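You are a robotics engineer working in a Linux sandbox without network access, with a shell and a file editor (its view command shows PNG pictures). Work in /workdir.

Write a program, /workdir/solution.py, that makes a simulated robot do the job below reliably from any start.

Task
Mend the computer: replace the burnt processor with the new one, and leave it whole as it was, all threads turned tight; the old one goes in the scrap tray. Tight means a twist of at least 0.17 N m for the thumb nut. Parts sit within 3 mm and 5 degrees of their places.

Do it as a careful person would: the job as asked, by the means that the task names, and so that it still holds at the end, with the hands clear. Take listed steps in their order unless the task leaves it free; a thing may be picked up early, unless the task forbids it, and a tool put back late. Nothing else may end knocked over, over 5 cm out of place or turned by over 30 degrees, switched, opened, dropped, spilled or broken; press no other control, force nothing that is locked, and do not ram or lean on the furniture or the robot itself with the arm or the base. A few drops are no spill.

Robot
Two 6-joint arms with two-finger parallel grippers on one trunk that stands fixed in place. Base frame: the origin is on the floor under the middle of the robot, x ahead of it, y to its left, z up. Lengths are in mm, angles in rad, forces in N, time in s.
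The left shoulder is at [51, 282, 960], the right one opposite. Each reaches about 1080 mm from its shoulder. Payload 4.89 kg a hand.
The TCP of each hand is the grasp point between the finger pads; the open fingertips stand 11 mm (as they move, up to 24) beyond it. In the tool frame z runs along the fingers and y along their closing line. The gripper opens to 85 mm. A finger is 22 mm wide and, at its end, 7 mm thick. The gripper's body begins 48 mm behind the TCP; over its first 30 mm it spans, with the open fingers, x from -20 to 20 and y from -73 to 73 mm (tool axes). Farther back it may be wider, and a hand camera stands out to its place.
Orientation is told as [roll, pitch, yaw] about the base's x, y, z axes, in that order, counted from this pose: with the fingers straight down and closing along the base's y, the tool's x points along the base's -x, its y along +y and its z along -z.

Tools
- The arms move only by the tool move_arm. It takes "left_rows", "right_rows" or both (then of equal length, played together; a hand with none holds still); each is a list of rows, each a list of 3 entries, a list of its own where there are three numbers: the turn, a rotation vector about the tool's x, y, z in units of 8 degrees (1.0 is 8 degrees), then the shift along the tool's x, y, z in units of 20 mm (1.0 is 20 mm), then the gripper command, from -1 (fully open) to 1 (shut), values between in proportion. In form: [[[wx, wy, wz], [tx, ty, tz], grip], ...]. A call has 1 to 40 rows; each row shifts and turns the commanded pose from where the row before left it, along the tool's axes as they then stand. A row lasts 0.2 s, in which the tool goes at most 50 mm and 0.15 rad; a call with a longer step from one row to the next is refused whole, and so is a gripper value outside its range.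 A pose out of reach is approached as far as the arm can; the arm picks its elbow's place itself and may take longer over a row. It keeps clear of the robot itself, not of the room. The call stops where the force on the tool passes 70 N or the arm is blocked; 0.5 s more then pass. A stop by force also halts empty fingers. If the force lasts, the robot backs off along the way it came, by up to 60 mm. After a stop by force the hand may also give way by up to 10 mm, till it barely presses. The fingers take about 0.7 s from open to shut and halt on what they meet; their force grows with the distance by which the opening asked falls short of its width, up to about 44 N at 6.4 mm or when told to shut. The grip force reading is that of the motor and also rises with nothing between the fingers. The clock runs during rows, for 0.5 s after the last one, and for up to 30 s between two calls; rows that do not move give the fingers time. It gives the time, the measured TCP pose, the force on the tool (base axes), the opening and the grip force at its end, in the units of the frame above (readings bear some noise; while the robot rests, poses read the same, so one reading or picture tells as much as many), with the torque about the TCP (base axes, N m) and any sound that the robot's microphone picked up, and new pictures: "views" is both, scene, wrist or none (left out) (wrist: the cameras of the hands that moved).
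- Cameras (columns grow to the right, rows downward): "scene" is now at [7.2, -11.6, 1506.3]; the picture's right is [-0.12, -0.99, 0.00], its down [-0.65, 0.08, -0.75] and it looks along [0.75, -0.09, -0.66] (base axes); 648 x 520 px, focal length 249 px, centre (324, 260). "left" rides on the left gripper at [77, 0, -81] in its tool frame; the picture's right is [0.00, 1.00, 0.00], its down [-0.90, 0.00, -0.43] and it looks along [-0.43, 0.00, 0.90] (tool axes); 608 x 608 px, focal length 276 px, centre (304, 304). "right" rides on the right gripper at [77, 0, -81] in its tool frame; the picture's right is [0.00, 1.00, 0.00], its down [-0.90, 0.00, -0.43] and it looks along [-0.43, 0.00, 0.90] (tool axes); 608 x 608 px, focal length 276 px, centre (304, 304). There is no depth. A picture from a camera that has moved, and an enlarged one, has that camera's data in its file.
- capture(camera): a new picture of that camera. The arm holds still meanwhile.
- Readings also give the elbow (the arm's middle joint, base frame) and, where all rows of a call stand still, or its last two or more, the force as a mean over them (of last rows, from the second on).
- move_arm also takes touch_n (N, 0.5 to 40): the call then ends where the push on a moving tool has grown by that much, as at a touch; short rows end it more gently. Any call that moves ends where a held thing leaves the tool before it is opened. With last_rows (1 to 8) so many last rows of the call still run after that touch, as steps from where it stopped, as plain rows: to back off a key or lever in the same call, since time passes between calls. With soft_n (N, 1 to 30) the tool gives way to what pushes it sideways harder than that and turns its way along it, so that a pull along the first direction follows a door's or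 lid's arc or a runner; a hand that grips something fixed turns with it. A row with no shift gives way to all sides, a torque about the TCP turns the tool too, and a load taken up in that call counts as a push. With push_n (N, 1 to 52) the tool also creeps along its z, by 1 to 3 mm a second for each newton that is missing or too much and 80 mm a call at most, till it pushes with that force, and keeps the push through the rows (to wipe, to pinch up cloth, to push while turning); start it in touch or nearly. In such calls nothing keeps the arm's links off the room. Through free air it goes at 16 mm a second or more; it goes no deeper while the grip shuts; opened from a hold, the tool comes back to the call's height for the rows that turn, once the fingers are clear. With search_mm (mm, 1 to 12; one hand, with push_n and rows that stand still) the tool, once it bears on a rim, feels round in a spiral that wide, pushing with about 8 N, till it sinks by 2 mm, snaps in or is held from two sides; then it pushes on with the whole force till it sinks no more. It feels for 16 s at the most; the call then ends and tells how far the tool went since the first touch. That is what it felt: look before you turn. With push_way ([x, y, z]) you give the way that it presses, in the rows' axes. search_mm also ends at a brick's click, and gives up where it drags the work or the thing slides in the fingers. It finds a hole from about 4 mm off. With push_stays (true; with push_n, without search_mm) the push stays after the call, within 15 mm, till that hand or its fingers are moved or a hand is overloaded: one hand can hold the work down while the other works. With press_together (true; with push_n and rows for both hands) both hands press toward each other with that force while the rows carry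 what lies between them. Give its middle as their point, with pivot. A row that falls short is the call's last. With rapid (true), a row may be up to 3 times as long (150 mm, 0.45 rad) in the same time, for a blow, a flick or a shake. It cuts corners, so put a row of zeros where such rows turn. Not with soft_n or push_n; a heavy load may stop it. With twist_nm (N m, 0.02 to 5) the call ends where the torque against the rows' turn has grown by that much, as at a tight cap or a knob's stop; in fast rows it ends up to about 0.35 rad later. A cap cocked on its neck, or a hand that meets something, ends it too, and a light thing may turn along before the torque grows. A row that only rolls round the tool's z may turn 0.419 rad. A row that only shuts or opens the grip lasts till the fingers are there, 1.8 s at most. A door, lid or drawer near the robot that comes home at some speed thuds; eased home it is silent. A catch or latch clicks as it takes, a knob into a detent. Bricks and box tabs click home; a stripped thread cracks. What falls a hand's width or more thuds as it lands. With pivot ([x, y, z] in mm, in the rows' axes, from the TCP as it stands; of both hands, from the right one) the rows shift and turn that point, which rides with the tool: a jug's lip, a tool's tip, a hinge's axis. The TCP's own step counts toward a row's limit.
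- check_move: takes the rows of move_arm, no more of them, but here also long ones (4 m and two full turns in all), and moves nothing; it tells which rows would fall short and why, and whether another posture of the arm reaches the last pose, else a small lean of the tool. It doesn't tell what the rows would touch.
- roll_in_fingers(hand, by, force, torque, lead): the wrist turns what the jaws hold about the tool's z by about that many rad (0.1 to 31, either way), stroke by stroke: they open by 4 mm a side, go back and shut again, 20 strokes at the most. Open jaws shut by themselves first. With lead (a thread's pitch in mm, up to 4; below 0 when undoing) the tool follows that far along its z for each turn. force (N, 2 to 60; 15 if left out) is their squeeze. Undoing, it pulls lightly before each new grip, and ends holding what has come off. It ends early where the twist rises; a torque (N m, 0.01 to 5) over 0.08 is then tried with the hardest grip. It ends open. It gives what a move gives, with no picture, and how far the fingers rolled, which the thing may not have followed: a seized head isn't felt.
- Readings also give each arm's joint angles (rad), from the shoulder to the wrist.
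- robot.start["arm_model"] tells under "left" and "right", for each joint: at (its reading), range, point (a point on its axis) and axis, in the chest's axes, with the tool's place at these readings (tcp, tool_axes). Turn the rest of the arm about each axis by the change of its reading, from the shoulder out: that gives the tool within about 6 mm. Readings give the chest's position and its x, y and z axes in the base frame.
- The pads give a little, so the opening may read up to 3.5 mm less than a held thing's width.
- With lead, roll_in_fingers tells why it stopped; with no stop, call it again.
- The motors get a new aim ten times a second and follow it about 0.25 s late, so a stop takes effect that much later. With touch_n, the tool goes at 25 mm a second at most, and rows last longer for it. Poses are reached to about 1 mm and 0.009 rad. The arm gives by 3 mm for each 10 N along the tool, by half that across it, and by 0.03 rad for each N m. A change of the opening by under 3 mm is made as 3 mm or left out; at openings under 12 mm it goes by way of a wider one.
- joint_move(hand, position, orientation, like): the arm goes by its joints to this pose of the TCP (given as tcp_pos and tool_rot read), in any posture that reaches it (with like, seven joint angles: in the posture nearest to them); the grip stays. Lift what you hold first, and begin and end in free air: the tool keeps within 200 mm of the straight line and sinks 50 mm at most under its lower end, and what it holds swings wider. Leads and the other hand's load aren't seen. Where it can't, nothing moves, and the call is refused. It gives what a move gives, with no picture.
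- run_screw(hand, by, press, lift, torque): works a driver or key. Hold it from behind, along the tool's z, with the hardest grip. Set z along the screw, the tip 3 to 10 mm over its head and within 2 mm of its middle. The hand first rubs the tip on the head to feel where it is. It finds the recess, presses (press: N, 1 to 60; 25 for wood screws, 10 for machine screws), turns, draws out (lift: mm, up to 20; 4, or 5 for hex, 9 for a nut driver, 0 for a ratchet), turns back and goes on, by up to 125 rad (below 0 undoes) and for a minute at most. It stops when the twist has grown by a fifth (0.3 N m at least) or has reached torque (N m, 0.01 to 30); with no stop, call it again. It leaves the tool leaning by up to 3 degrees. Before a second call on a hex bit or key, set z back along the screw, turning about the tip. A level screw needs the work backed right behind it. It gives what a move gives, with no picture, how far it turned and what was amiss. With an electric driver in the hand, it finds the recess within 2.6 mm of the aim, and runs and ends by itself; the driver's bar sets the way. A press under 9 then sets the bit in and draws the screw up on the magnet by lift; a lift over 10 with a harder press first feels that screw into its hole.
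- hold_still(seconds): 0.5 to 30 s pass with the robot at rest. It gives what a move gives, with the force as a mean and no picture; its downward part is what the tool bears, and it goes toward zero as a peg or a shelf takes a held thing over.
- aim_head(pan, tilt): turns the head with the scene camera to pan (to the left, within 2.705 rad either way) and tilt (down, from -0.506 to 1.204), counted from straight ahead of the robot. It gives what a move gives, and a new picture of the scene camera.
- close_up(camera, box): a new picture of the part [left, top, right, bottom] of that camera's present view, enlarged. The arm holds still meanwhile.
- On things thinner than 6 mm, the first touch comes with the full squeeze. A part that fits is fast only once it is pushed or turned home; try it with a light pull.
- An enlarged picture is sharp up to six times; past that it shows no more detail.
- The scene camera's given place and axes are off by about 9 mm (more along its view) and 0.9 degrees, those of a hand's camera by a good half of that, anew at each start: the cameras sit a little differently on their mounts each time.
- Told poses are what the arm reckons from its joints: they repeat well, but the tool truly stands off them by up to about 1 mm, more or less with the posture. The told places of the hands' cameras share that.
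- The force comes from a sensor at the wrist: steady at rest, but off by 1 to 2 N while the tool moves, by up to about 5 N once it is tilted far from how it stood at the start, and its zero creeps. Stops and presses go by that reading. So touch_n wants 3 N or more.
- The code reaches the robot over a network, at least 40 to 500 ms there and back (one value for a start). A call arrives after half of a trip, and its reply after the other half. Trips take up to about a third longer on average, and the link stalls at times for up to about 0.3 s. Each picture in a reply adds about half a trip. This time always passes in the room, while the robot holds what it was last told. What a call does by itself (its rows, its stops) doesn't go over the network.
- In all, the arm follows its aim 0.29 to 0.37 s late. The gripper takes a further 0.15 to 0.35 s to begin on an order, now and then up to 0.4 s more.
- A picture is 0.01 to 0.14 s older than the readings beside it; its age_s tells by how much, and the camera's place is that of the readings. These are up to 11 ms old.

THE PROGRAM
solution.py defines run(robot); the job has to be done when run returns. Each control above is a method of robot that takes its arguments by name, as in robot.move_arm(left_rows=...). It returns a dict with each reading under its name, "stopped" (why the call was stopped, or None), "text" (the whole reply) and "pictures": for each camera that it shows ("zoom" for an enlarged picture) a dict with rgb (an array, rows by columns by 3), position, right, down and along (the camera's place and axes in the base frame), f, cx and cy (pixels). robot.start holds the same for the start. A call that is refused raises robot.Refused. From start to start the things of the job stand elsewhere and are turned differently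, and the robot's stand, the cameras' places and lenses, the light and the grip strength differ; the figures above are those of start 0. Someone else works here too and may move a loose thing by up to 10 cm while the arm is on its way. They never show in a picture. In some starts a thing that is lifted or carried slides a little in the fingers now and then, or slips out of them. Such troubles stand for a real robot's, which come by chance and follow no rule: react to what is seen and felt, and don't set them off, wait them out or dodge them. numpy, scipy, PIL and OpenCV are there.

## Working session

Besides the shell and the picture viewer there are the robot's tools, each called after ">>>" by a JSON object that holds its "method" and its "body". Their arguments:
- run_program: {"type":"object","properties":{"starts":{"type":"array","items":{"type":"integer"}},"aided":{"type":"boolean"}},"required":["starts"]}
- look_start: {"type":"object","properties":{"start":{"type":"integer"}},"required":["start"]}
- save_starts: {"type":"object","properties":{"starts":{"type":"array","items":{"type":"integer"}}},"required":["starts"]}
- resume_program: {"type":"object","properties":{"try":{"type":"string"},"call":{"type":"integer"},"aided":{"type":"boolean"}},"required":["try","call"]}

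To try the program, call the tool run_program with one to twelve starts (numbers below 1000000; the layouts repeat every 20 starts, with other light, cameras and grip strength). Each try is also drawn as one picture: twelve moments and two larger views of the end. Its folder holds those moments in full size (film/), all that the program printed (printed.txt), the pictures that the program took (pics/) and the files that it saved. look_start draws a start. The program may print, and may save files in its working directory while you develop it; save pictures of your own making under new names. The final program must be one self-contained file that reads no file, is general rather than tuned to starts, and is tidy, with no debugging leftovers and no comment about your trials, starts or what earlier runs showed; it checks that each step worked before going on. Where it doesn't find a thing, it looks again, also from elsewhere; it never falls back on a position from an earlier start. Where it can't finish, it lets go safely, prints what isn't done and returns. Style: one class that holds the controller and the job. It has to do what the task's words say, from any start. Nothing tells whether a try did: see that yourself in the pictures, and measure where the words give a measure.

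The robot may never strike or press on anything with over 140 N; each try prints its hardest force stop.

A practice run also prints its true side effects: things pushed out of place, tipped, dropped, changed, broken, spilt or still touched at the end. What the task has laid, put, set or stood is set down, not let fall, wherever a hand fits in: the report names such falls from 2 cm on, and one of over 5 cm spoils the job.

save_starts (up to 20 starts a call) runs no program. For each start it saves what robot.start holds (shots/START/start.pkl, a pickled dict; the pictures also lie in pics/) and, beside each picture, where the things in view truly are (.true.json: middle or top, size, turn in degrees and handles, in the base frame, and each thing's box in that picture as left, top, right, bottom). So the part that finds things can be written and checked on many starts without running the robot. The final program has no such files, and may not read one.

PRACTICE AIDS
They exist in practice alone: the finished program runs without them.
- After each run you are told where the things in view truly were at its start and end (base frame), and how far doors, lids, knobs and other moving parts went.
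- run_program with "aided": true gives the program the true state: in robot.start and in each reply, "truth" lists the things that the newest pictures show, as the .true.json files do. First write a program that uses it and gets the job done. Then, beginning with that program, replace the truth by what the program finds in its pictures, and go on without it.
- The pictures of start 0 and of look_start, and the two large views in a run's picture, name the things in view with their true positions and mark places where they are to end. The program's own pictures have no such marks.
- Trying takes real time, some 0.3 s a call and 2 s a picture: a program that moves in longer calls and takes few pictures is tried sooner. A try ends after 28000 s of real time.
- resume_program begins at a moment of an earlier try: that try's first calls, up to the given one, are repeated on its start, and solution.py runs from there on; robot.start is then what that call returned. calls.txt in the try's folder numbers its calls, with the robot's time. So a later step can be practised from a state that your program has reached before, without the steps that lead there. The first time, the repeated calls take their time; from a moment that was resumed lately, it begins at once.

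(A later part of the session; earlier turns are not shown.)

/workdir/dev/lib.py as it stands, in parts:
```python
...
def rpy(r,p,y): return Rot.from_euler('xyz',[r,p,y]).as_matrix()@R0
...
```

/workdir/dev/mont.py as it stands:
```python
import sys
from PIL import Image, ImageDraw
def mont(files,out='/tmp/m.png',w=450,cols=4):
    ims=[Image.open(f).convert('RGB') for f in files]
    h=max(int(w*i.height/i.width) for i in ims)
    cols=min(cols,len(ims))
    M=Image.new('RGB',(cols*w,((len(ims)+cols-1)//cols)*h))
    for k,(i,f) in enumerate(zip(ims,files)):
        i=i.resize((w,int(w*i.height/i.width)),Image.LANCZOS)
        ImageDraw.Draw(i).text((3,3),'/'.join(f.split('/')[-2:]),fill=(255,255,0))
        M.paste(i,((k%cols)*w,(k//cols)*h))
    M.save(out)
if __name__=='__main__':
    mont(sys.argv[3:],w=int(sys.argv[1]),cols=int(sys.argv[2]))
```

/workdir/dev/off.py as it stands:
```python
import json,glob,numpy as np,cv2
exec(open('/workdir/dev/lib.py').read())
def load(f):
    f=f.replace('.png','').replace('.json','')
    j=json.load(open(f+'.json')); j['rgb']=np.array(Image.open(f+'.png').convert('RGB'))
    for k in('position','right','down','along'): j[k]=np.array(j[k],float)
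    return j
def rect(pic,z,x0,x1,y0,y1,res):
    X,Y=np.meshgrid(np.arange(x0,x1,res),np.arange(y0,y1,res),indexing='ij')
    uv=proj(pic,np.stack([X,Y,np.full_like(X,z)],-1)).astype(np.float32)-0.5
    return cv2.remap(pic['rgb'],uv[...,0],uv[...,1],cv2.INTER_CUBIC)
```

>>> {"method": "run_program", "body": {"starts": [0,10,15,28], "aided": true}}

```text
start 0: the program ran to its end; ended at 84 s after 55 calls; force stops 0; side effects: none; picture: runs/007_start0/film.png
truly, at the start (base frame, mm): new processor middle [905.0, 50.0, 760.0], turned -90.0 degrees; copper cooler middle [755.0, -120.0, 798.0], turned -90.0 degrees; cooler fan middle [755.0, -120.0, 811.0], turned -90.0 degrees; clamp bar middle [755.0, -120.0, 821.0], turned -90.0 degrees; thumb nut middle [755.0, -78.0, 831.0], turned -90.0 degrees; thumb nut middle [755.0, -162.0, 831.0], turned -90.0 degrees; retro scrap top [915.0, -310.0, 753.0], turned -90.0 degrees
truly, at the end (base frame, mm): new processor middle [905.0, 50.0, 760.0], turned -90.0 degrees; copper cooler middle [755.0, -120.0, 798.0], turned -90.0 degrees; cooler fan middle [755.0, -120.0, 811.0], turned -90.0 degrees; clamp bar middle [755.0, -120.0, 821.0], turned -90.0 degrees; thumb nut middle [755.0, -78.0, 831.0], turned -90.0 degrees; thumb nut middle [755.0, -162.0, 831.0], turned -90.0 degrees; retro scrap top [915.0, -310.0, 753.0], turned -90.0 degrees; computer mainboard middle [780.0, -130.0, 791.0], turned -90.0 degrees; scrap tray middle [915.0, -310.0, 760.0], turned -90.0 degrees; computer work board middle [815.0, -120.0, 748.0], turned -90.0 degrees
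 745. -270.  900.] |t 34.4 p [744.8, -270.2, 901.1] r [0.002, -0.449, 0.0] F [0.7, -0.4, 0.1] Tz 0.01 o 85.1 gf 0.0 stop 
 go [ 755. -100.  915.] |t 37.9 p [754.4, -99.4, 916.0] r [0.002, -0.002, 1.571] F [0.1, -0.1, 0.0] Tz -0.01 o 85.1 gf 0.1 stop 
 go [ 620. -350. 1000.] |t 41.7 p [620.1, -350.5, 1001.4] r [0.002, 0.002, 0.004] F [-0.3, -0.1, -0.5] Tz -0.01 o 85.1 gf 0.1 stop 
 go [775.  30. 930.] |t 43.8 p [775.0, 29.8, 930.1] r [0.002, 0.004, 0.0] F [-0.1, -0.1, 0.7] Tz 0.02 o 85.1 gf 0.1 stop 
 go [775.  30. 934.] |t 47.6 p [774.8, 29.6, 934.9] r [0.004, 0.002, -2.101] F [0.2, -0.3, 0.1] Tz 0.0 o 85.1 gf 0.1 stop 
 go [775.  30. 930.] |t 48.5 p [774.6, 29.7, 930.9] r [0.002, 0.002, -2.1] F [-0.1, 0.0, 0.4] Tz 0.0 o 85.1 gf 0.0 stop 
 go [775.  30. 934.] |t 51.6 p [774.9, 29.5, 934.9] r [0.004, -0.002, -0.7] F [-0.2, 0.0, 0.2] Tz 0.0 o 85.1 gf 0.1 stop 
 go [775.  30. 930.] |t 52.5 p [774.9, 29.4, 930.5] r [0.003, -0.001, -0.703] F [-0.1, 0.0, 0.3] Tz 0.0 o 85.1 gf 0.0 stop 
 go [775.  30. 934.] |t 55.6 p [774.9, 29.6, 934.9] r [0.0, -0.004, 0.702] F [0.2, 0.0, -0.2] Tz 0.0 o 85.1 gf 0.1 stop 
 go [775.  30. 930.] |t 56.5 p [774.8, 29.5, 930.5] r [0.0, -0.003, 0.7] F [-0.3, 0.1, 0.2] Tz 0.01 o 85.1 gf 0.0 stop 
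 go [775.  30. 934.] |t 59.6 p [774.8, 29.8, 934.6] r [-0.002, 0.0, 2.103] F [0.3, -0.1, -0.2] Tz 0.0 o 85.1 gf 0.0 stop 
 go [775.  30. 930.] |t 60.5 p [774.9, 29.6, 930.3] r [0.0, 0.0, 2.101] F [-0.4, -0.1, 0.5] Tz 0.01 o 85.1 gf 0.2 stop 
 go [695.  90. 874.] |t 64.7 p [694.6, 89.4, 875.2] r [-0.005, -0.002, -0.002] F [0.0, -0.3, 0.3] Tz 0.0 o 85.1 gf 0.0 stop 
 go [695.  90. 870.] |t 65.6 p [694.8, 89.4, 870.9] r [-0.004, -0.002, 0.0] F [0.0, -0.4, 1.0] Tz 0.01 o 85.1 gf 0.0 stop 
 go [775.  60. 834.] |t 69.1 p [775.0, 60.1, 834.7] r [-0.002, 0.002, -1.571] F [-0.1, 0.1, 0.4] Tz 0.0 o 85.1 gf 0.1 stop 
 go [775.  60. 830.] |t 70.0 p [774.9, 60.0, 830.8] r [0.0, 0.002, -1.567] F [0.0, 0.0, 0.4] Tz 0.01 o 85.1 gf 0.0 stop 
 go [745.  30. 904.] |t 73.5 p [745.7, 30.0, 905.4] r [0.0, -0.45, 0.0] F [-0.1, 0.8, -1.0] Tz -0.09 o 85.1 gf 0.0 stop 
 go [745.  30. 900.] |t 74.5 p [745.3, 29.8, 901.7] r [0.0, -0.452, -0.002] F [-0.2, 0.4, -0.8] Tz -0.05 o 85.1 gf 0.1 stop 
 go [ 755. -140.  915.] |t 77.9 p [754.4, -140.8, 916.7] r [0.002, 0.002, -1.574] F [-0.9, -0.2, 0.6] Tz -0.01 o 85.1 gf 0.1 stop 
 go [ 620.  350. 1000.] |t 82.1 p [618.9, 349.7, 1000.8] r [-0.003, 0.002, 0.003] F [0.1, -0.7, 0.1] Tz 0.0 o 85.1 gf 0.1 stop 
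wall 117.18475532531738

start 10: the program ran to its end; ended at 82 s after 55 calls; force stops 0; side effects: none; picture: runs/007_start10/film.png
truly, at the start (base frame, mm): new processor middle [955.0, 200.0, 760.0], turned -90.0 degrees; copper cooler middle [805.0, 30.0, 798.0], turned -90.0 degrees; cooler fan middle [805.0, 30.0, 811.0], turned -90.0 degrees; clamp bar middle [805.0, 30.0, 821.0], turned -90.0 degrees; thumb nut middle [805.0, 72.0, 831.0], turned -90.0 degrees; thumb nut middle [805.0, -12.0, 831.0], turned -90.0 degrees; retro scrap top [965.0, -160.0, 753.0], turned -90.0 degrees
truly, at the end (base frame, mm): new processor middle [955.0, 200.0, 760.0], turned -90.0 degrees; copper cooler middle [805.0, 30.0, 798.0], turned -90.0 degrees; cooler fan middle [805.0, 30.0, 811.0], turned -90.0 degrees; clamp bar middle [805.0, 30.0, 821.0], turned -90.0 degrees; thumb nut middle [805.0, 72.0, 831.0], turned -90.0 degrees; thumb nut middle [805.0, -12.0, 831.0], turned -90.0 degrees; retro scrap top [965.0, -160.0, 753.0], turned -90.0 degrees
900.] |t 34.6 p [795.2, -120.5, 901.1] r [0.0, -0.452, 0.003] F [0.1, -0.4, 0.6] Tz 0.06 o 85.2 gf 0.0 stop 
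 go [805.  50. 915.] |t 38.0 p [805.2, 49.5, 915.8] r [-0.002, 0.0, 1.569] F [-0.1, -1.0, -0.4] Tz 0.0 o 85.2 gf 0.1 stop 
 go [ 620. -350. 1000.] |t 41.7 p [620.1, -350.2, 1001.0] r [0.001, -0.003, 0.002] F [1.0, 0.2, -0.4] Tz 0.0 o 85.2 gf 0.1 stop 
 go [825. 180. 930.] |t 43.9 p [824.9, 180.3, 929.4] r [0.002, 0.002, 0.002] F [0.0, 0.4, -0.2] Tz 0.01 o 85.2 gf 0.1 stop 
 go [825. 180. 934.] |t 47.6 p [824.5, 180.1, 934.5] r [-0.004, -0.002, -2.096] F [-0.2, -0.1, 0.3] Tz -0.01 o 85.2 gf 0.1 stop 
 go [825. 180. 930.] |t 48.4 p [824.6, 179.9, 930.0] r [-0.004, -0.002, -2.094] F [-0.1, -0.1, -0.3] Tz 0.0 o 85.2 gf 0.0 stop 
 go [825. 180. 934.] |t 51.4 p [824.8, 179.9, 934.9] r [0.0, -0.002, -0.696] F [-0.3, 0.3, 0.0] Tz 0.01 o 85.2 gf 0.1 stop 
 go [825. 180. 930.] |t 52.3 p [825.0, 179.8, 930.6] r [-0.001, -0.002, -0.7] F [-0.3, 0.1, 0.7] Tz 0.01 o 85.2 gf 0.0 stop 
 go [825. 180. 934.] |t 55.2 p [824.7, 179.7, 934.3] r [0.0, -0.003, 0.7] F [-0.2, 0.0, -0.2] Tz 0.0 o 85.2 gf 0.0 stop 
 go [825. 180. 930.] |t 56.1 p [824.7, 179.6, 930.9] r [0.0, -0.004, 0.698] F [-0.2, 0.2, 0.4] Tz 0.01 o 85.2 gf 0.0 stop 
 go [825. 180. 934.] |t 59.1 p [824.6, 179.8, 934.8] r [0.0, -0.003, 2.096] F [-0.5, 0.2, 0.2] Tz 0.01 o 85.2 gf 0.1 stop 
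 go [825. 180. 930.] |t 59.9 p [824.6, 179.5, 930.7] r [0.0, -0.003, 2.098] F [0.2, 0.4, 0.8] Tz 0.0 o 85.2 gf 0.0 stop 
 go [745. 240. 874.] |t 64.0 p [745.4, 240.2, 874.8] r [0.0, -0.004, -0.002] F [0.0, -0.3, 0.1] Tz 0.03 o 85.2 gf 0.1 stop 
 go [745. 240. 870.] |t 64.8 p [745.1, 239.6, 871.3] r [0.0, -0.004, 0.002] F [-0.2, 0.0, 0.4] Tz 0.01 o 85.2 gf 0.1 stop 
 go [825. 210. 834.] |t 68.2 p [825.0, 209.7, 835.1] r [-0.005, 0.004, -1.574] F [0.0, 0.4, 0.1] Tz 0.01 o 85.2 gf 0.2 stop 
 go [825. 210. 830.] |t 69.1 p [824.8, 209.8, 830.2] r [-0.004, 0.004, -1.573] F [-0.4, 0.6, -0.1] Tz -0.01 o 85.2 gf 0.0 stop 
 go [795. 180. 904.] |t 72.5 p [795.4, 179.9, 905.8] r [0.002, -0.452, 0.003] F [0.1, 0.0, -0.1] Tz 0.03 o 85.2 gf 0.2 stop 
 go [795. 180. 900.] |t 73.4 p [795.7, 180.0, 901.2] r [0.002, -0.45, 0.0] F [0.3, 0.0, 0.2] Tz 0.02 o 85.2 gf 0.0 stop 
 go [805.  10. 915.] |t 76.8 p [804.6, 9.9, 915.7] r [0.0, -0.002, -1.574] F [-0.5, 0.4, 0.2] Tz -0.01 o 85.2 gf 0.0 stop 
 go [ 620.  350. 1000.] |t 80.6 p [619.6, 350.0, 1001.2] r [-0.005, 0.0, 0.003] F [0.0, -0.2, 0.2] Tz -0.01 o 85.2 gf 0.1 stop 
wall 117.46606254577637

start 15: the program ran to its end; ended at 86 s after 55 calls; force stops 0; side effects: none; picture: runs/007_start15/film.png
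truly, at the start (base frame, mm): new processor middle [905.0, 50.0, 760.0], turned -90.0 degrees; copper cooler middle [755.0, -120.0, 798.0], turned -90.0 degrees; cooler fan middle [755.0, -120.0, 811.0], turned -90.0 degrees; clamp bar middle [755.0, -120.0, 821.0], turned -90.0 degrees; thumb nut middle [755.0, -78.0, 831.0], turned -90.0 degrees; thumb nut middle [755.0, -162.0, 831.0], turned -90.0 degrees; retro scrap top [915.0, -310.0, 753.0], turned -90.0 degrees; computer mainboard middle [780.0, -130.0, 791.0], turned -90.0 degrees; scrap tray middle [915.0, -310.0, 760.0], turned -90.0 degrees; computer work board middle [815.0, -120.0, 748.0], turned -90.0 degrees
truly, at the end (base frame, mm): new processor middle [905.0, 50.0, 760.0], turned -90.0 degrees; copper cooler middle [755.0, -120.0, 798.0], turned -90.0 degrees; cooler fan middle [755.0, -120.0, 811.0], turned -90.0 degrees; clamp bar middle [755.0, -120.0, 821.0], turned -90.0 degrees; thumb nut middle [755.0, -78.0, 831.0], turned -90.0 degrees; thumb nut middle [755.0, -162.0, 831.0], turned -90.0 degrees; retro scrap top [915.0, -310.0, 753.0], turned -90.0 degrees; computer mainboard middle [780.0, -130.0, 791.0], turned -90.0 degrees; scrap tray middle [915.0, -310.0, 760.0], turned -90.0 degrees; computer work board middle [815.0, -120.0, 748.0], turned -90.0 degrees
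900.] |t 34.5 p [745.4, -270.7, 901.1] r [0.0, -0.447, -0.004] F [-1.7, 1.6, 1.2] Tz -0.15 o 85.1 gf 0.0 stop 
 go [ 755. -100.  915.] |t 38.2 p [755.0, -100.1, 915.5] r [-0.002, 0.0, 1.569] F [-0.3, -0.1, -0.2] Tz 0.01 o 85.1 gf 0.1 stop 
 go [ 620. -350. 1000.] |t 42.4 p [619.8, -350.4, 1000.8] r [0.0, 0.002, 0.0] F [-0.8, 0.9, -0.1] Tz -0.03 o 85.1 gf 0.0 stop 
 go [775.  30. 930.] |t 44.9 p [774.7, 30.0, 929.4] r [0.002, 0.004, -0.002] F [0.2, 0.0, -0.2] Tz 0.02 o 85.1 gf 0.0 stop 
 go [775.  30. 934.] |t 48.6 p [774.9, 29.7, 934.7] r [0.002, -0.002, -2.099] F [-0.2, -0.4, 0.8] Tz -0.01 o 85.1 gf 0.0 stop 
 go [775.  30. 930.] |t 49.6 p [774.8, 29.9, 930.7] r [0.002, -0.002, -2.098] F [-0.1, 0.0, 0.8] Tz 0.0 o 85.1 gf 0.0 stop 
 go [775.  30. 934.] |t 52.8 p [775.5, 29.8, 934.3] r [0.005, 0.0, -0.703] F [0.3, 0.3, -0.1] Tz 0.0 o 85.1 gf 0.0 stop 
 go [775.  30. 930.] |t 53.7 p [775.2, 29.8, 929.9] r [0.005, 0.002, -0.705] F [0.8, -0.3, 0.5] Tz 0.0 o 85.1 gf 0.0 stop 
 go [775.  30. 934.] |t 56.8 p [775.0, 30.3, 934.4] r [0.003, -0.003, 0.705] F [-0.2, 0.3, 0.1] Tz -0.01 o 85.1 gf 0.0 stop 
 go [775.  30. 930.] |t 57.8 p [774.9, 30.4, 930.1] r [0.003, -0.002, 0.702] F [0.4, 0.6, 0.9] Tz 0.01 o 85.1 gf 0.0 stop 
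 go [775.  30. 934.] |t 61.0 p [775.0, 30.4, 934.1] r [0.0, -0.002, 2.103] F [0.2, 0.3, -0.6] Tz 0.0 o 85.1 gf 0.1 stop 
 go [775.  30. 930.] |t 61.9 p [775.0, 30.2, 930.0] r [0.0, -0.002, 2.1] F [0.1, 0.7, 0.1] Tz 0.02 o 85.1 gf 0.1 stop 
 go [695.  90. 874.] |t 66.0 p [695.3, 89.8, 875.8] r [0.0, -0.003, -0.002] F [-0.2, 0.9, 0.1] Tz 0.02 o 85.1 gf 0.0 stop 
 go [695.  90. 870.] |t 67.0 p [694.9, 90.1, 870.8] r [0.002, -0.002, 0.0] F [0.4, 0.6, -0.1] Tz 0.02 o 85.1 gf 0.0 stop 
 go [775.  60. 834.] |t 70.6 p [775.2, 59.8, 834.8] r [0.0, 0.004, -1.571] F [0.2, 0.5, 0.0] Tz 0.0 o 85.1 gf 0.1 stop 
 go [775.  60. 830.] |t 71.5 p [774.7, 59.7, 831.3] r [-0.002, 0.004, -1.571] F [0.4, 0.5, -0.3] Tz 0.02 o 85.1 gf 0.0 stop 
 go [745.  30. 904.] |t 75.2 p [745.5, 30.4, 904.9] r [0.005, -0.448, -0.005] F [-0.3, 0.9, -0.5] Tz -0.01 o 85.1 gf 0.1 stop 
 go [745.  30. 900.] |t 76.1 p [745.7, 30.6, 901.0] r [0.004, -0.448, -0.003] F [-0.5, 0.9, 0.6] Tz -0.03 o 85.1 gf 0.0 stop 
 go [ 755. -140.  915.] |t 79.8 p [754.5, -139.7, 916.1] r [-0.002, 0.002, -1.571] F [-0.3, 0.4, 0.2] Tz 0.01 o 85.1 gf 0.0 stop 
 go [ 620.  350. 1000.] |t 84.1 p [619.9, 350.4, 1000.3] r [-0.003, -0.003, 0.002] F [0.3, 0.1, 0.3] Tz 0.01 o 85.1 gf 0.1 stop 
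wall 115.35369300842285

start 28: the program ran to its end; ended at 94 s after 55 calls; force stops 0; side effects: none; picture: runs/007_start28/film.png
truly, at the start (base frame, mm): new processor middle [905.0, 150.0, 760.0], turned -90.0 degrees; copper cooler middle [755.0, -20.0, 798.0], turned -90.0 degrees; cooler fan middle [755.0, -20.0, 811.0], turned -90.0 degrees; clamp bar middle [755.0, -20.0, 821.0], turned -90.0 degrees; thumb nut middle [755.0, 22.0, 831.0], turned -90.0 degrees; thumb nut middle [755.0, -62.0, 831.0], turned -90.0 degrees; retro scrap top [915.0, -210.0, 753.0], turned -90.0 degrees
truly, at the end (base frame, mm): new processor middle [905.0, 150.0, 760.0], turned -90.0 degrees; copper cooler middle [755.0, -20.0, 798.0], turned -90.0 degrees; cooler fan middle [755.0, -20.0, 811.0], turned -90.0 degrees; clamp bar middle [755.0, -20.0, 821.0], turned -90.0 degrees; thumb nut middle [755.0, 22.0, 831.0], turned -90.0 degrees; thumb nut middle [755.0, -62.0, 831.0], turned -90.0 degrees; retro scrap top [915.0, -210.0, 753.0], turned -90.0 degrees; scrap tray middle [915.0, -210.0, 760.0], turned -90.0 degrees; computer mainboard middle [780.0, -30.0, 791.0], turned -90.0 degrees
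170.1, 901.0] r [-0.005, -0.452, 0.003] F [-1.1, 0.2, -0.9] Tz -0.03 o 85.1 gf 0.1 stop 
 go [755.   0. 915.] |t 43.1 p [754.5, -0.2, 915.3] r [0.002, 0.002, 1.573] F [-0.2, -0.4, 0.5] Tz -0.02 o 85.1 gf 0.1 stop 
 go [ 620. -350. 1000.] |t 47.5 p [619.4, -350.0, 1001.7] r [0.004, -0.005, -0.002] F [0.3, -0.1, -0.1] Tz 0.0 o 85.1 gf 0.1 stop 
 go [775. 130. 930.] |t 49.9 p [774.8, 129.5, 929.4] r [0.0, 0.004, 0.0] F [-0.3, -0.5, 0.2] Tz -0.01 o 85.1 gf 0.1 stop 
 go [775. 130. 934.] |t 53.8 p [774.6, 129.7, 933.8] r [-0.003, -0.002, -2.101] F [0.1, -0.1, -0.3] Tz 0.0 o 85.1 gf 0.1 stop 
 go [775. 130. 930.] |t 54.8 p [774.6, 129.6, 929.8] r [-0.003, -0.002, -2.098] F [0.1, -0.5, 0.5] Tz 0.0 o 85.1 gf 0.1 stop 
 go [775. 130. 934.] |t 58.2 p [774.9, 129.7, 934.3] r [-0.002, -0.002, -0.7] F [0.0, -0.2, -0.1] Tz 0.0 o 85.1 gf 0.1 stop 
 go [775. 130. 930.] |t 59.3 p [774.8, 129.8, 930.1] r [-0.002, -0.002, -0.702] F [0.1, -0.2, 0.2] Tz 0.02 o 85.1 gf 0.0 stop 
 go [775. 130. 934.] |t 62.8 p [775.2, 130.1, 934.0] r [0.0, -0.002, 0.698] F [-0.1, -0.3, -0.2] Tz -0.01 o 85.1 gf 0.0 stop 
 go [775. 130. 930.] |t 63.8 p [774.9, 129.9, 929.9] r [0.0, -0.002, 0.698] F [0.1, 0.0, 0.3] Tz 0.0 o 85.1 gf 0.1 stop 
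 go [775. 130. 934.] |t 67.2 p [775.2, 129.9, 934.4] r [0.002, -0.003, 2.103] F [0.1, -0.8, -0.2] Tz -0.01 o 85.1 gf 0.0 stop 
 go [775. 130. 930.] |t 68.2 p [775.0, 129.9, 930.5] r [0.002, -0.003, 2.101] F [0.0, -0.4, -0.1] Tz -0.01 o 85.1 gf 0.1 stop 
 go [695. 190. 874.] |t 72.8 p [695.0, 189.6, 875.1] r [-0.002, -0.001, 0.0] F [0.4, -0.3, -0.3] Tz 0.01 o 85.1 gf 0.2 stop 
 go [695. 190. 870.] |t 73.8 p [695.1, 189.3, 870.8] r [0.0, -0.002, 0.004] F [0.2, 0.0, 0.4] Tz 0.0 o 85.1 gf 0.0 stop 
 go [775. 160. 834.] |t 77.7 p [775.2, 159.5, 834.9] r [-0.005, -0.003, -1.572] F [-0.1, -0.6, 0.1] Tz -0.01 o 85.1 gf 0.0 stop 
 go [775. 160. 830.] |t 78.7 p [775.1, 159.5, 830.8] r [-0.003, -0.005, -1.57] F [-0.1, -0.5, 0.5] Tz 0.0 o 85.1 gf 0.0 stop 
 go [745. 130. 904.] |t 82.7 p [745.1, 130.1, 904.7] r [0.003, -0.452, 0.0] F [0.2, 0.3, 0.6] Tz -0.02 o 85.1 gf 0.1 stop 
 go [745. 130. 900.] |t 83.7 p [745.0, 129.8, 901.1] r [0.005, -0.452, -0.004] F [0.2, 0.0, 1.3] Tz 0.0 o 85.1 gf 0.0 stop 
 go [755. -40. 915.] |t 87.6 p [754.3, -40.2, 915.8] r [-0.002, 0.002, -1.574] F [-0.1, -0.4, 0.1] Tz 0.0 o 85.1 gf 0.1 stop 
 go [ 620.  350. 1000.] |t 92.2 p [620.0, 349.8, 1001.2] r [-0.007, -0.004, 0.0] F [-0.1, -0.8, -0.3] Tz 0.0 o 85.1 gf 0.1 stop 
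wall 126.88379859924316
```

```bash
cd /workdir; ls runs; grep -h "wall\|reach" runs/0{07,08,09,10}*/printed.txt | cut -c1-200;  python3 dev/mont.py 400 4 runs/0{07,08,09,10}*/cal_right_1.png runs/0{07,08,09,10}*/cal_left_5.png runs/0{07,08,09,10}*/top_left.png
```

```text
002_start0
003_start0
004_start0
005_start0
006_start0
007_start0
007_start10
007_start15
007_start28
wall 117.18475532531738
wall 117.46606254577637
wall 115.35369300842285
wall 126.88379859924316grep: runs/008*/printed.txt: No such file or directory
grep: runs/009*/printed.txt: No such file or directory
grep: runs/010*/printed.txt: No such file or directory
Traceback (most recent call last):
  File "/workdir/dev/mont.py", line 14, in <module>
    mont(sys.argv[3:],w=int(sys.argv[1]),cols=int(sys.argv[2]))
    ~~~~^^^^^^^^^^^^^^^^^^^^^^^^^^^^^^^^^^^^^^^^^^^^^^^^^^^^^^^
  File "/workdir/dev/mont.py", line 4, in mont
    ims=[Image.open(f).convert('RGB') for f in files]
         ~~~~~~~~~~^^^
FileNotFoundError: [Errno 2] No such file or directory: 'runs/008*/cal_right_1.png'
```

View /tmp/m.png

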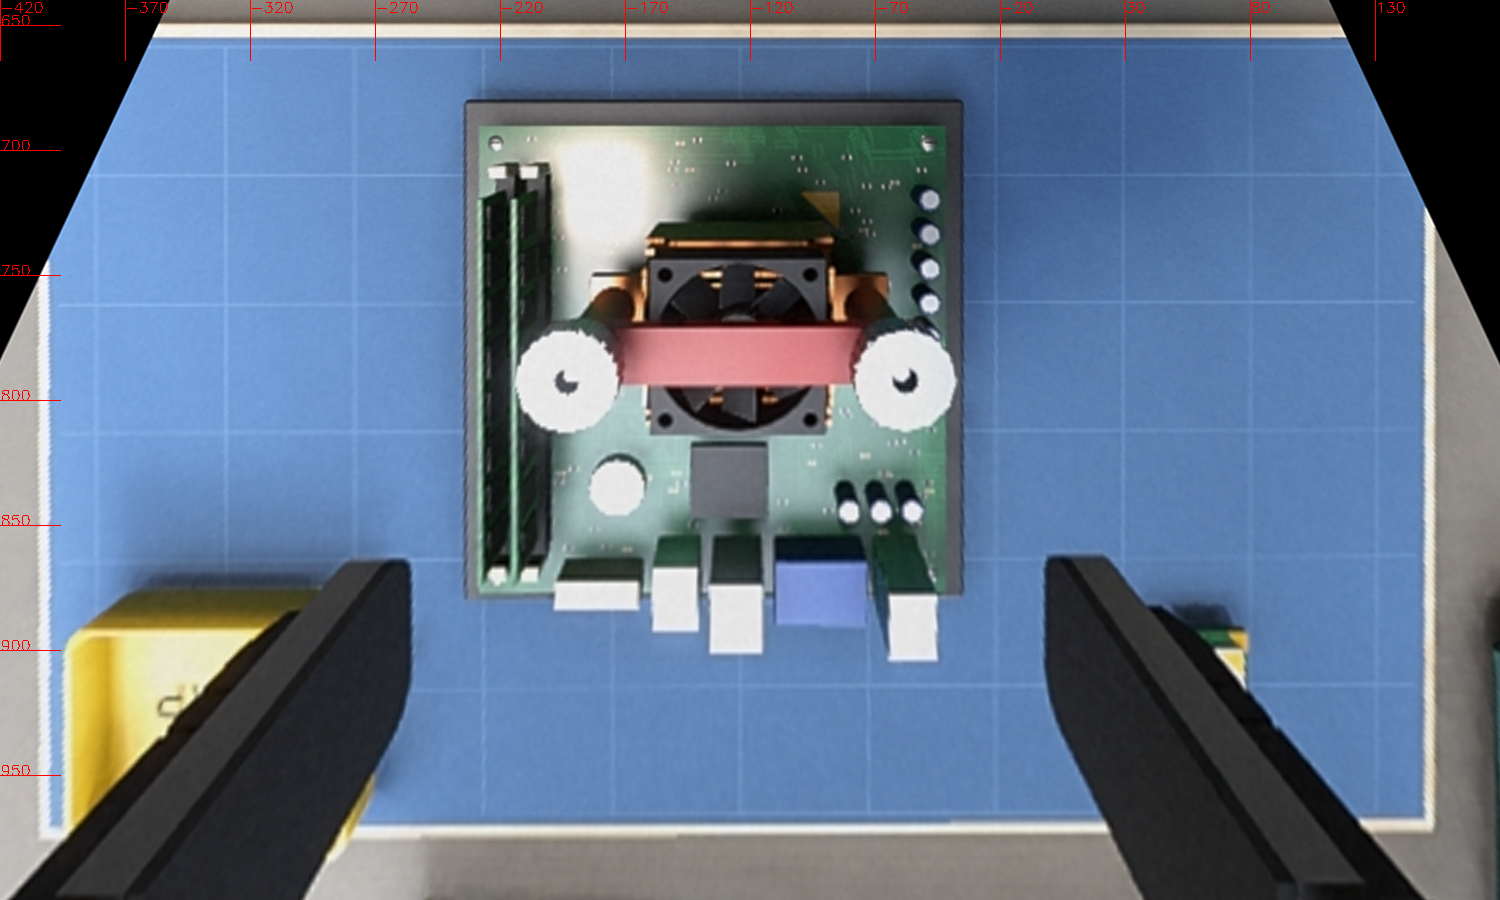

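```bash
cd /workdir; python3 dev/mont.py 400 4 runs/007*/cal_right_1.png runs/007*/cal_left_5.png runs/007*/top_left.png; ls -la --time-style=full-iso runs/007*/printed.txt runs/007*/scene.png | cut -c30-
```

```text
06 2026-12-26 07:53:45.307222588 +0000 runs/007_start0/printed.txt
48 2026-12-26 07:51:51.085902139 +0000 runs/007_start0/scene.png
01 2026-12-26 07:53:45.953252231 +0000 runs/007_start10/printed.txt
89 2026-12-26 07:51:50.885902148 +0000 runs/007_start10/scene.png
17 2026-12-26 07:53:43.528011776 +0000 runs/007_start15/printed.txt
92 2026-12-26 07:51:50.953902145 +0000 runs/007_start15/scene.png
52 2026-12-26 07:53:54.159785927 +0000 runs/007_start28/printed.txt
54 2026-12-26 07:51:49.469902212 +0000 runs/007_start28/scene.png
```

View /tmp/m.png

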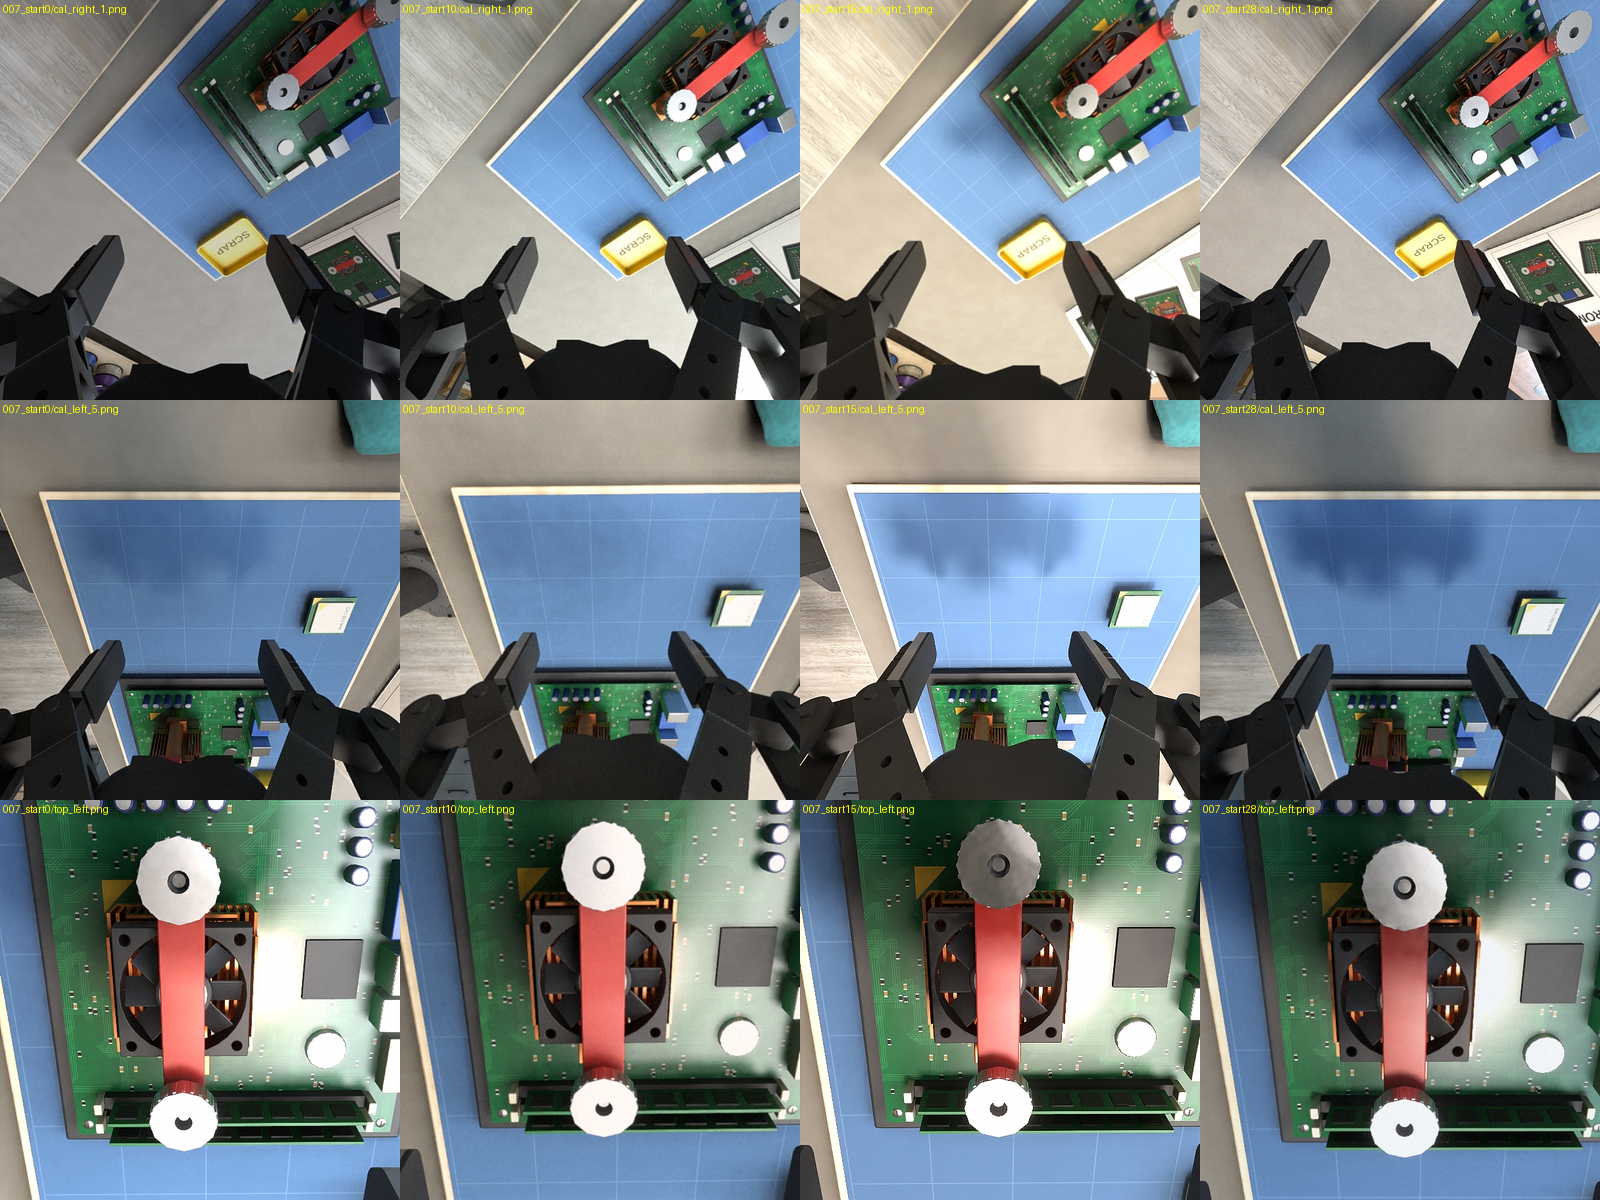

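```bash
cd /workdir; cat >> dev/off.py <<'EOF'
from scipy.optimize import least_squares
from scipy.ndimage import map_coordinates, gaussian_filter1d
def camRp(p): return np.array([p['right'],p['down'],p['along']]).T, np.array(p['position'],float)
def ortho(R):
    u,_,v=np.linalg.svd(R); return u@v
def pj(pic,R,c,P):
    d=(P-c)@R
    return np.stack([pic['cx']+pic['f']*d[...,0]/d[...,2],pic['cy']+pic['f']*d[...,1]/d[...,2]],-1)
def samp(img,uv):
    s=uv.shape[:-1]; m=(uv.reshape(-1,s[-1],2)-0.5).astype(np.float32)
    return cv2.remap(img,m[...,0],m[...,1],cv2.INTER_LINEAR,borderMode=cv2.BORDER_CONSTANT).reshape(s+img.shape[2:])
def gridpts():
    P=[];N=[]
    for x in range(-100,101,50):
        for y in np.arange(-262.5,263,12.5):
            if y%50: P.append([x,y,0]);N.append([1,0,0])
    for y in range(-250,251,50):
        for x in np.arange(-137.5,138,12.5):
            if x%50: P.append([x,y,0]);N.append([0,1,0])
    return np.array(P,float),np.array(N,float)
def ridge(pic,R,c,M,reach):
    P,N=gridpts(); P=P+M; T=np.cross(N,[0,0,1])
    s=np.arange(-reach-3,reach+3.01,0.25); t=np.arange(-5,5.1,1)
    Q=P[:,None,None]+N[:,None,None]*s[None,:,None,None]+T[:,None,None]*t[None,None,:,None]
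    v=samp(pic['rgb'].astype(np.float32),pj(pic,R,c,Q))
    blue=((v[...,2]-v[...,0])/(v[...,2]+1)>0.22)&(v[...,2]>v[...,1]*1.12)&(v[...,2]>60)
    ok=(blue.mean((1,2))>0.97)&(((P-c)@R)[:,2]>20)
    g=np.log(v.mean(2)[...,:2].sum(-1)+5)
    r=-gaussian_filter1d(g,3,axis=1,order=2,mode='nearest')[:,12:-12]; s=s[12:-12]
    k=r[:,1:-1].argmax(1)+1; i=np.arange(len(k))
    a,b,cc=r[i,k-1],r[i,k],r[i,k+1]
    off=s[k]+0.25*np.clip(0.5*(a-cc)/(a-2*b+cc-1e-12),-1,1)
    ok&=b>0.5*np.median(b[ok])
    return P[ok],N[ok],pj(pic,R,c,(P+N*off[:,None])[ok])
def back(pic,R,c,uv,z):
    d=np.c_[(uv-[pic['cx'],pic['cy']])/pic['f'],np.ones(len(uv))]@R.T
    return c+d*((z-c[2])/d[:,2])[:,None]
def pnp(pic,M,R=None,c=None):
    if R is None: R,c=camRp(pic); R=ortho(R)
    for reach in(16,8,3,2):
        P,N,uv=ridge(pic,R,c,M,reach)
        def res(x): return ((back(pic,R@Rot.from_rotvec(x[:3]).as_matrix(),c+x[3:],uv,M[2])-P)*N).sum(1)*200/np.linalg.norm(P-c,axis=1)
        x=np.zeros(6)
        for fs in (reach/3,reach/10): x=least_squares(res,x,loss='cauchy',f_scale=fs,x_scale=[.005]*3+[1]*3).x
        e=res(x); R=R@Rot.from_rotvec(x[:3]).as_matrix(); c=c+x[3:]
    return R,c,len(P),1.48*np.median(abs(e))
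EOF
cat > dev/a1.py <<'EOF'
exec(open('/workdir/dev/off.py').read())
np.set_printoptions(suppress=True,linewidth=200)
out={}
for st,M in[(0,[815,-120,749]),(10,[865,30,749]),(15,[815,-120,749]),(28,[815,-20,749])]:
  for h in('right','left'):
    for k in range(8):
        p=load(f'runs/007_start{st}/cal_{h}_{k}')
        R,c,n,e=pnp(p,np.array(M,float))
        Rt,ct=camRp(p); Rt=ortho(Rt)
        tp=np.array(p['state'][h+'_tcp_pos']);TR=rpy(*p['state'][h+'_tool_rot'])
        out[st,h,k]=(R,c,Rt,ct,TR,tp,p['state'][h+'_joint angles'])
        if st in(0,10): print(st,h,k,n,'%.2f'%e,'cam-frame off',np.round(Rt.T@(c-ct),2),np.round(Rot.from_matrix(Rt.T@R).as_rotvec()*1000,1),'tool',np.round(TR.T@(c-tp),2))
pickle.dump(out,open('/tmp/pnp.pkl','wb'))
EOF
python3 dev/a1.py
```

```text
Traceback (most recent call last):
  File "/workdir/dev/a1.py", line 8, in <module>
    R,c,n,e=pnp(p,np.array(M,float))
            ~~~^^^^^^^^^^^^^^^^^^^^^
  File "<string>", line 52, in pnp
  File "<string>", line 36, in ridge
  File "<string>", line 22, in samp
cv2.error: OpenCV(4.12.0) /io/opencv/modules/imgproc/src/imgwarp.cpp:1713: error: (-215:Assertion failed) dst.cols < SHRT_MAX && dst.rows < SHRT_MAX && src.cols < SHRT_MAX && src.rows < SHRT_MAX in function 'remap'
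```

```bash
cd /workdir; python3 - <<'EOF'
s=open('dev/off.py').read()
s=s.replace("m=(uv.reshape(-1,s[-1],2)-0.5)","m=(uv.reshape(s[0],-1,2)-0.5)")
open('dev/off.py','w').write(s)
EOF
python3 dev/a1.py
```

```text
0 right 0 90 0.02 cam-frame off [2.5  3.9  8.39] [3.1 5.5 2.5] tool [ 70.59   3.57 -74.46]
0 right 1 114 0.04 cam-frame off [1.85 2.91 8.19] [-0.7  6.3  3.2] tool [ 69.82   2.99 -73.95]
0 right 2 156 0.03 cam-frame off [2.73 2.26 8.  ] [-1.   3.5  1.8] tool [ 69.98   1.48 -74.01]
0 right 3 142 0.03 cam-frame off [3.14 3.18 8.49] [2.  2.5 1.1] tool [ 71.18   1.89 -74.37]
0 right 4 86 0.06 cam-frame off [2.34 2.61 8.  ] [-0.7  3.8  1.1] tool [ 69.34   2.59 -74.55]
0 right 5 93 0.03 cam-frame off [3.1  2.76 8.02] [0.2 2.8 1.2] tool [ 71.1    1.4  -73.91]
0 right 6 108 0.09 cam-frame off [2.11 3.44 8.41] [-1.1  5.4  3. ] tool [ 69.09   2.35 -73.37]
0 right 7 138 0.06 cam-frame off [3.51 2.64 8.22] [-0.3  2.1  1.4] tool [ 70.61   1.78 -73.68]
0 left 0 161 0.02 cam-frame off [ 5.46 -1.53  2.84] [8.7 3.7 3.1] tool [ 78.04   5.59 -79.42]
0 left 1 166 0.03 cam-frame off [ 5.45 -1.37  2.93] [6.3 2.3 1.9] tool [ 77.17   6.4  -79.34]
0 left 2 142 0.04 cam-frame off [ 5.14 -1.38  2.69] [8.4 0.1 1.3] tool [ 75.92   5.31 -79.41]
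0 left 3 127 0.03 cam-frame off [ 5.67 -1.88  2.81] [ 9.9 -0.3  0.9] tool [ 76.89   4.44 -79.35]
0 left 4 115 0.07 cam-frame off [ 5.38 -1.45  3.12] [6.2 0.3 1.1] tool [ 76.2    6.35 -79.22]
0 left 5 107 0.04 cam-frame off [ 5.93 -1.68  2.79] [6.1 3.6 3.1] tool [ 78.08   6.22 -79.29]
0 left 6 122 0.07 cam-frame off [ 4.96 -1.64  2.93] [6.6 1.8 1.9] tool [ 76.18   6.06 -78.56]
0 left 7 138 0.05 cam-frame off [ 5.93 -1.32  2.9 ] [7.4 3.2 2.6] tool [ 77.91   6.54 -79.35]
10 right 0 97 0.03 cam-frame off [ 0.92 -0.18 -4.42] [ 5.2 -2.   1.8] tool [ 79.56  -0.76 -83.87]
10 right 1 119 0.04 cam-frame off [-1.04  0.62 -3.56] [ 5.1 -0.6  2.5] tool [ 79.22  -0.15 -83.84]
10 right 2 155 0.04 cam-frame off [-2.01 -0.44 -4.4 ] [3.4 0.1 2.3] tool [ 78.7   -0.37 -83.83]
10 right 3 149 0.03 cam-frame off [-1.2  -1.89 -5.09] [ 2.9 -1.5  1.7] tool [ 78.9   -0.8  -83.79]
10 right 4 90 0.05 cam-frame off [-1.52  1.38 -4.08] [ 6.1 -0.3  1.8] tool [ 78.29  -0.23 -84.29]
10 right 5 83 0.04 cam-frame off [-1.58 -1.48 -5.1 ] [ 2.2 -1.5  1.7] tool [ 79.03  -0.77 -83.87]
10 right 6 113 0.10 cam-frame off [-1.62  1.1  -3.23] [4.4 0.7 4.2] tool [ 78.74  -0.2  -83.79]
10 right 7 148 0.07 cam-frame off [-1.44 -1.79 -5.53] [ 6.1 -4.7  2.2] tool [ 79.    -0.94 -84.12]
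10 left 0 153 0.04 cam-frame off [-1.3   1.22 -0.15] [-1.6  4.   8. ] tool [ 75.64  -2.32 -83.62]
10 left 1 173 0.06 cam-frame off [-2.49  2.25 -0.01] [-1.9  4.1  7.9] tool [ 75.7   -3.07 -83.63]
10 left 2 141 0.06 cam-frame off [-3.88  1.44 -0.62] [-2.5  3.8  8. ] tool [ 76.07  -3.14 -83.79]
10 left 3 126 0.05 cam-frame off [-3.1  -0.04 -0.93] [-2.7  2.8  7.6] tool [ 76.6   -2.36 -83.25]
10 left 4 108 0.10 cam-frame off [-3.11  2.15  0.29] [-2.1  4.   8.2] tool [ 75.91  -2.86 -83.68]
10 left 5 107 0.05 cam-frame off [-1.51  1.63  0.28] [-2.2  3.8  8.2] tool [ 75.74  -2.41 -83.54]
10 left 6 118 0.10 cam-frame off [-3.    1.45  0.04] [-2.5  4.2  9. ] tool [ 76.2   -3.13 -83.57]
10 left 7 142 0.07 cam-frame off [-1.83  2.03 -0.28] [-1.3  3.4  8.7] tool [ 75.43  -2.98 -83.48]
```

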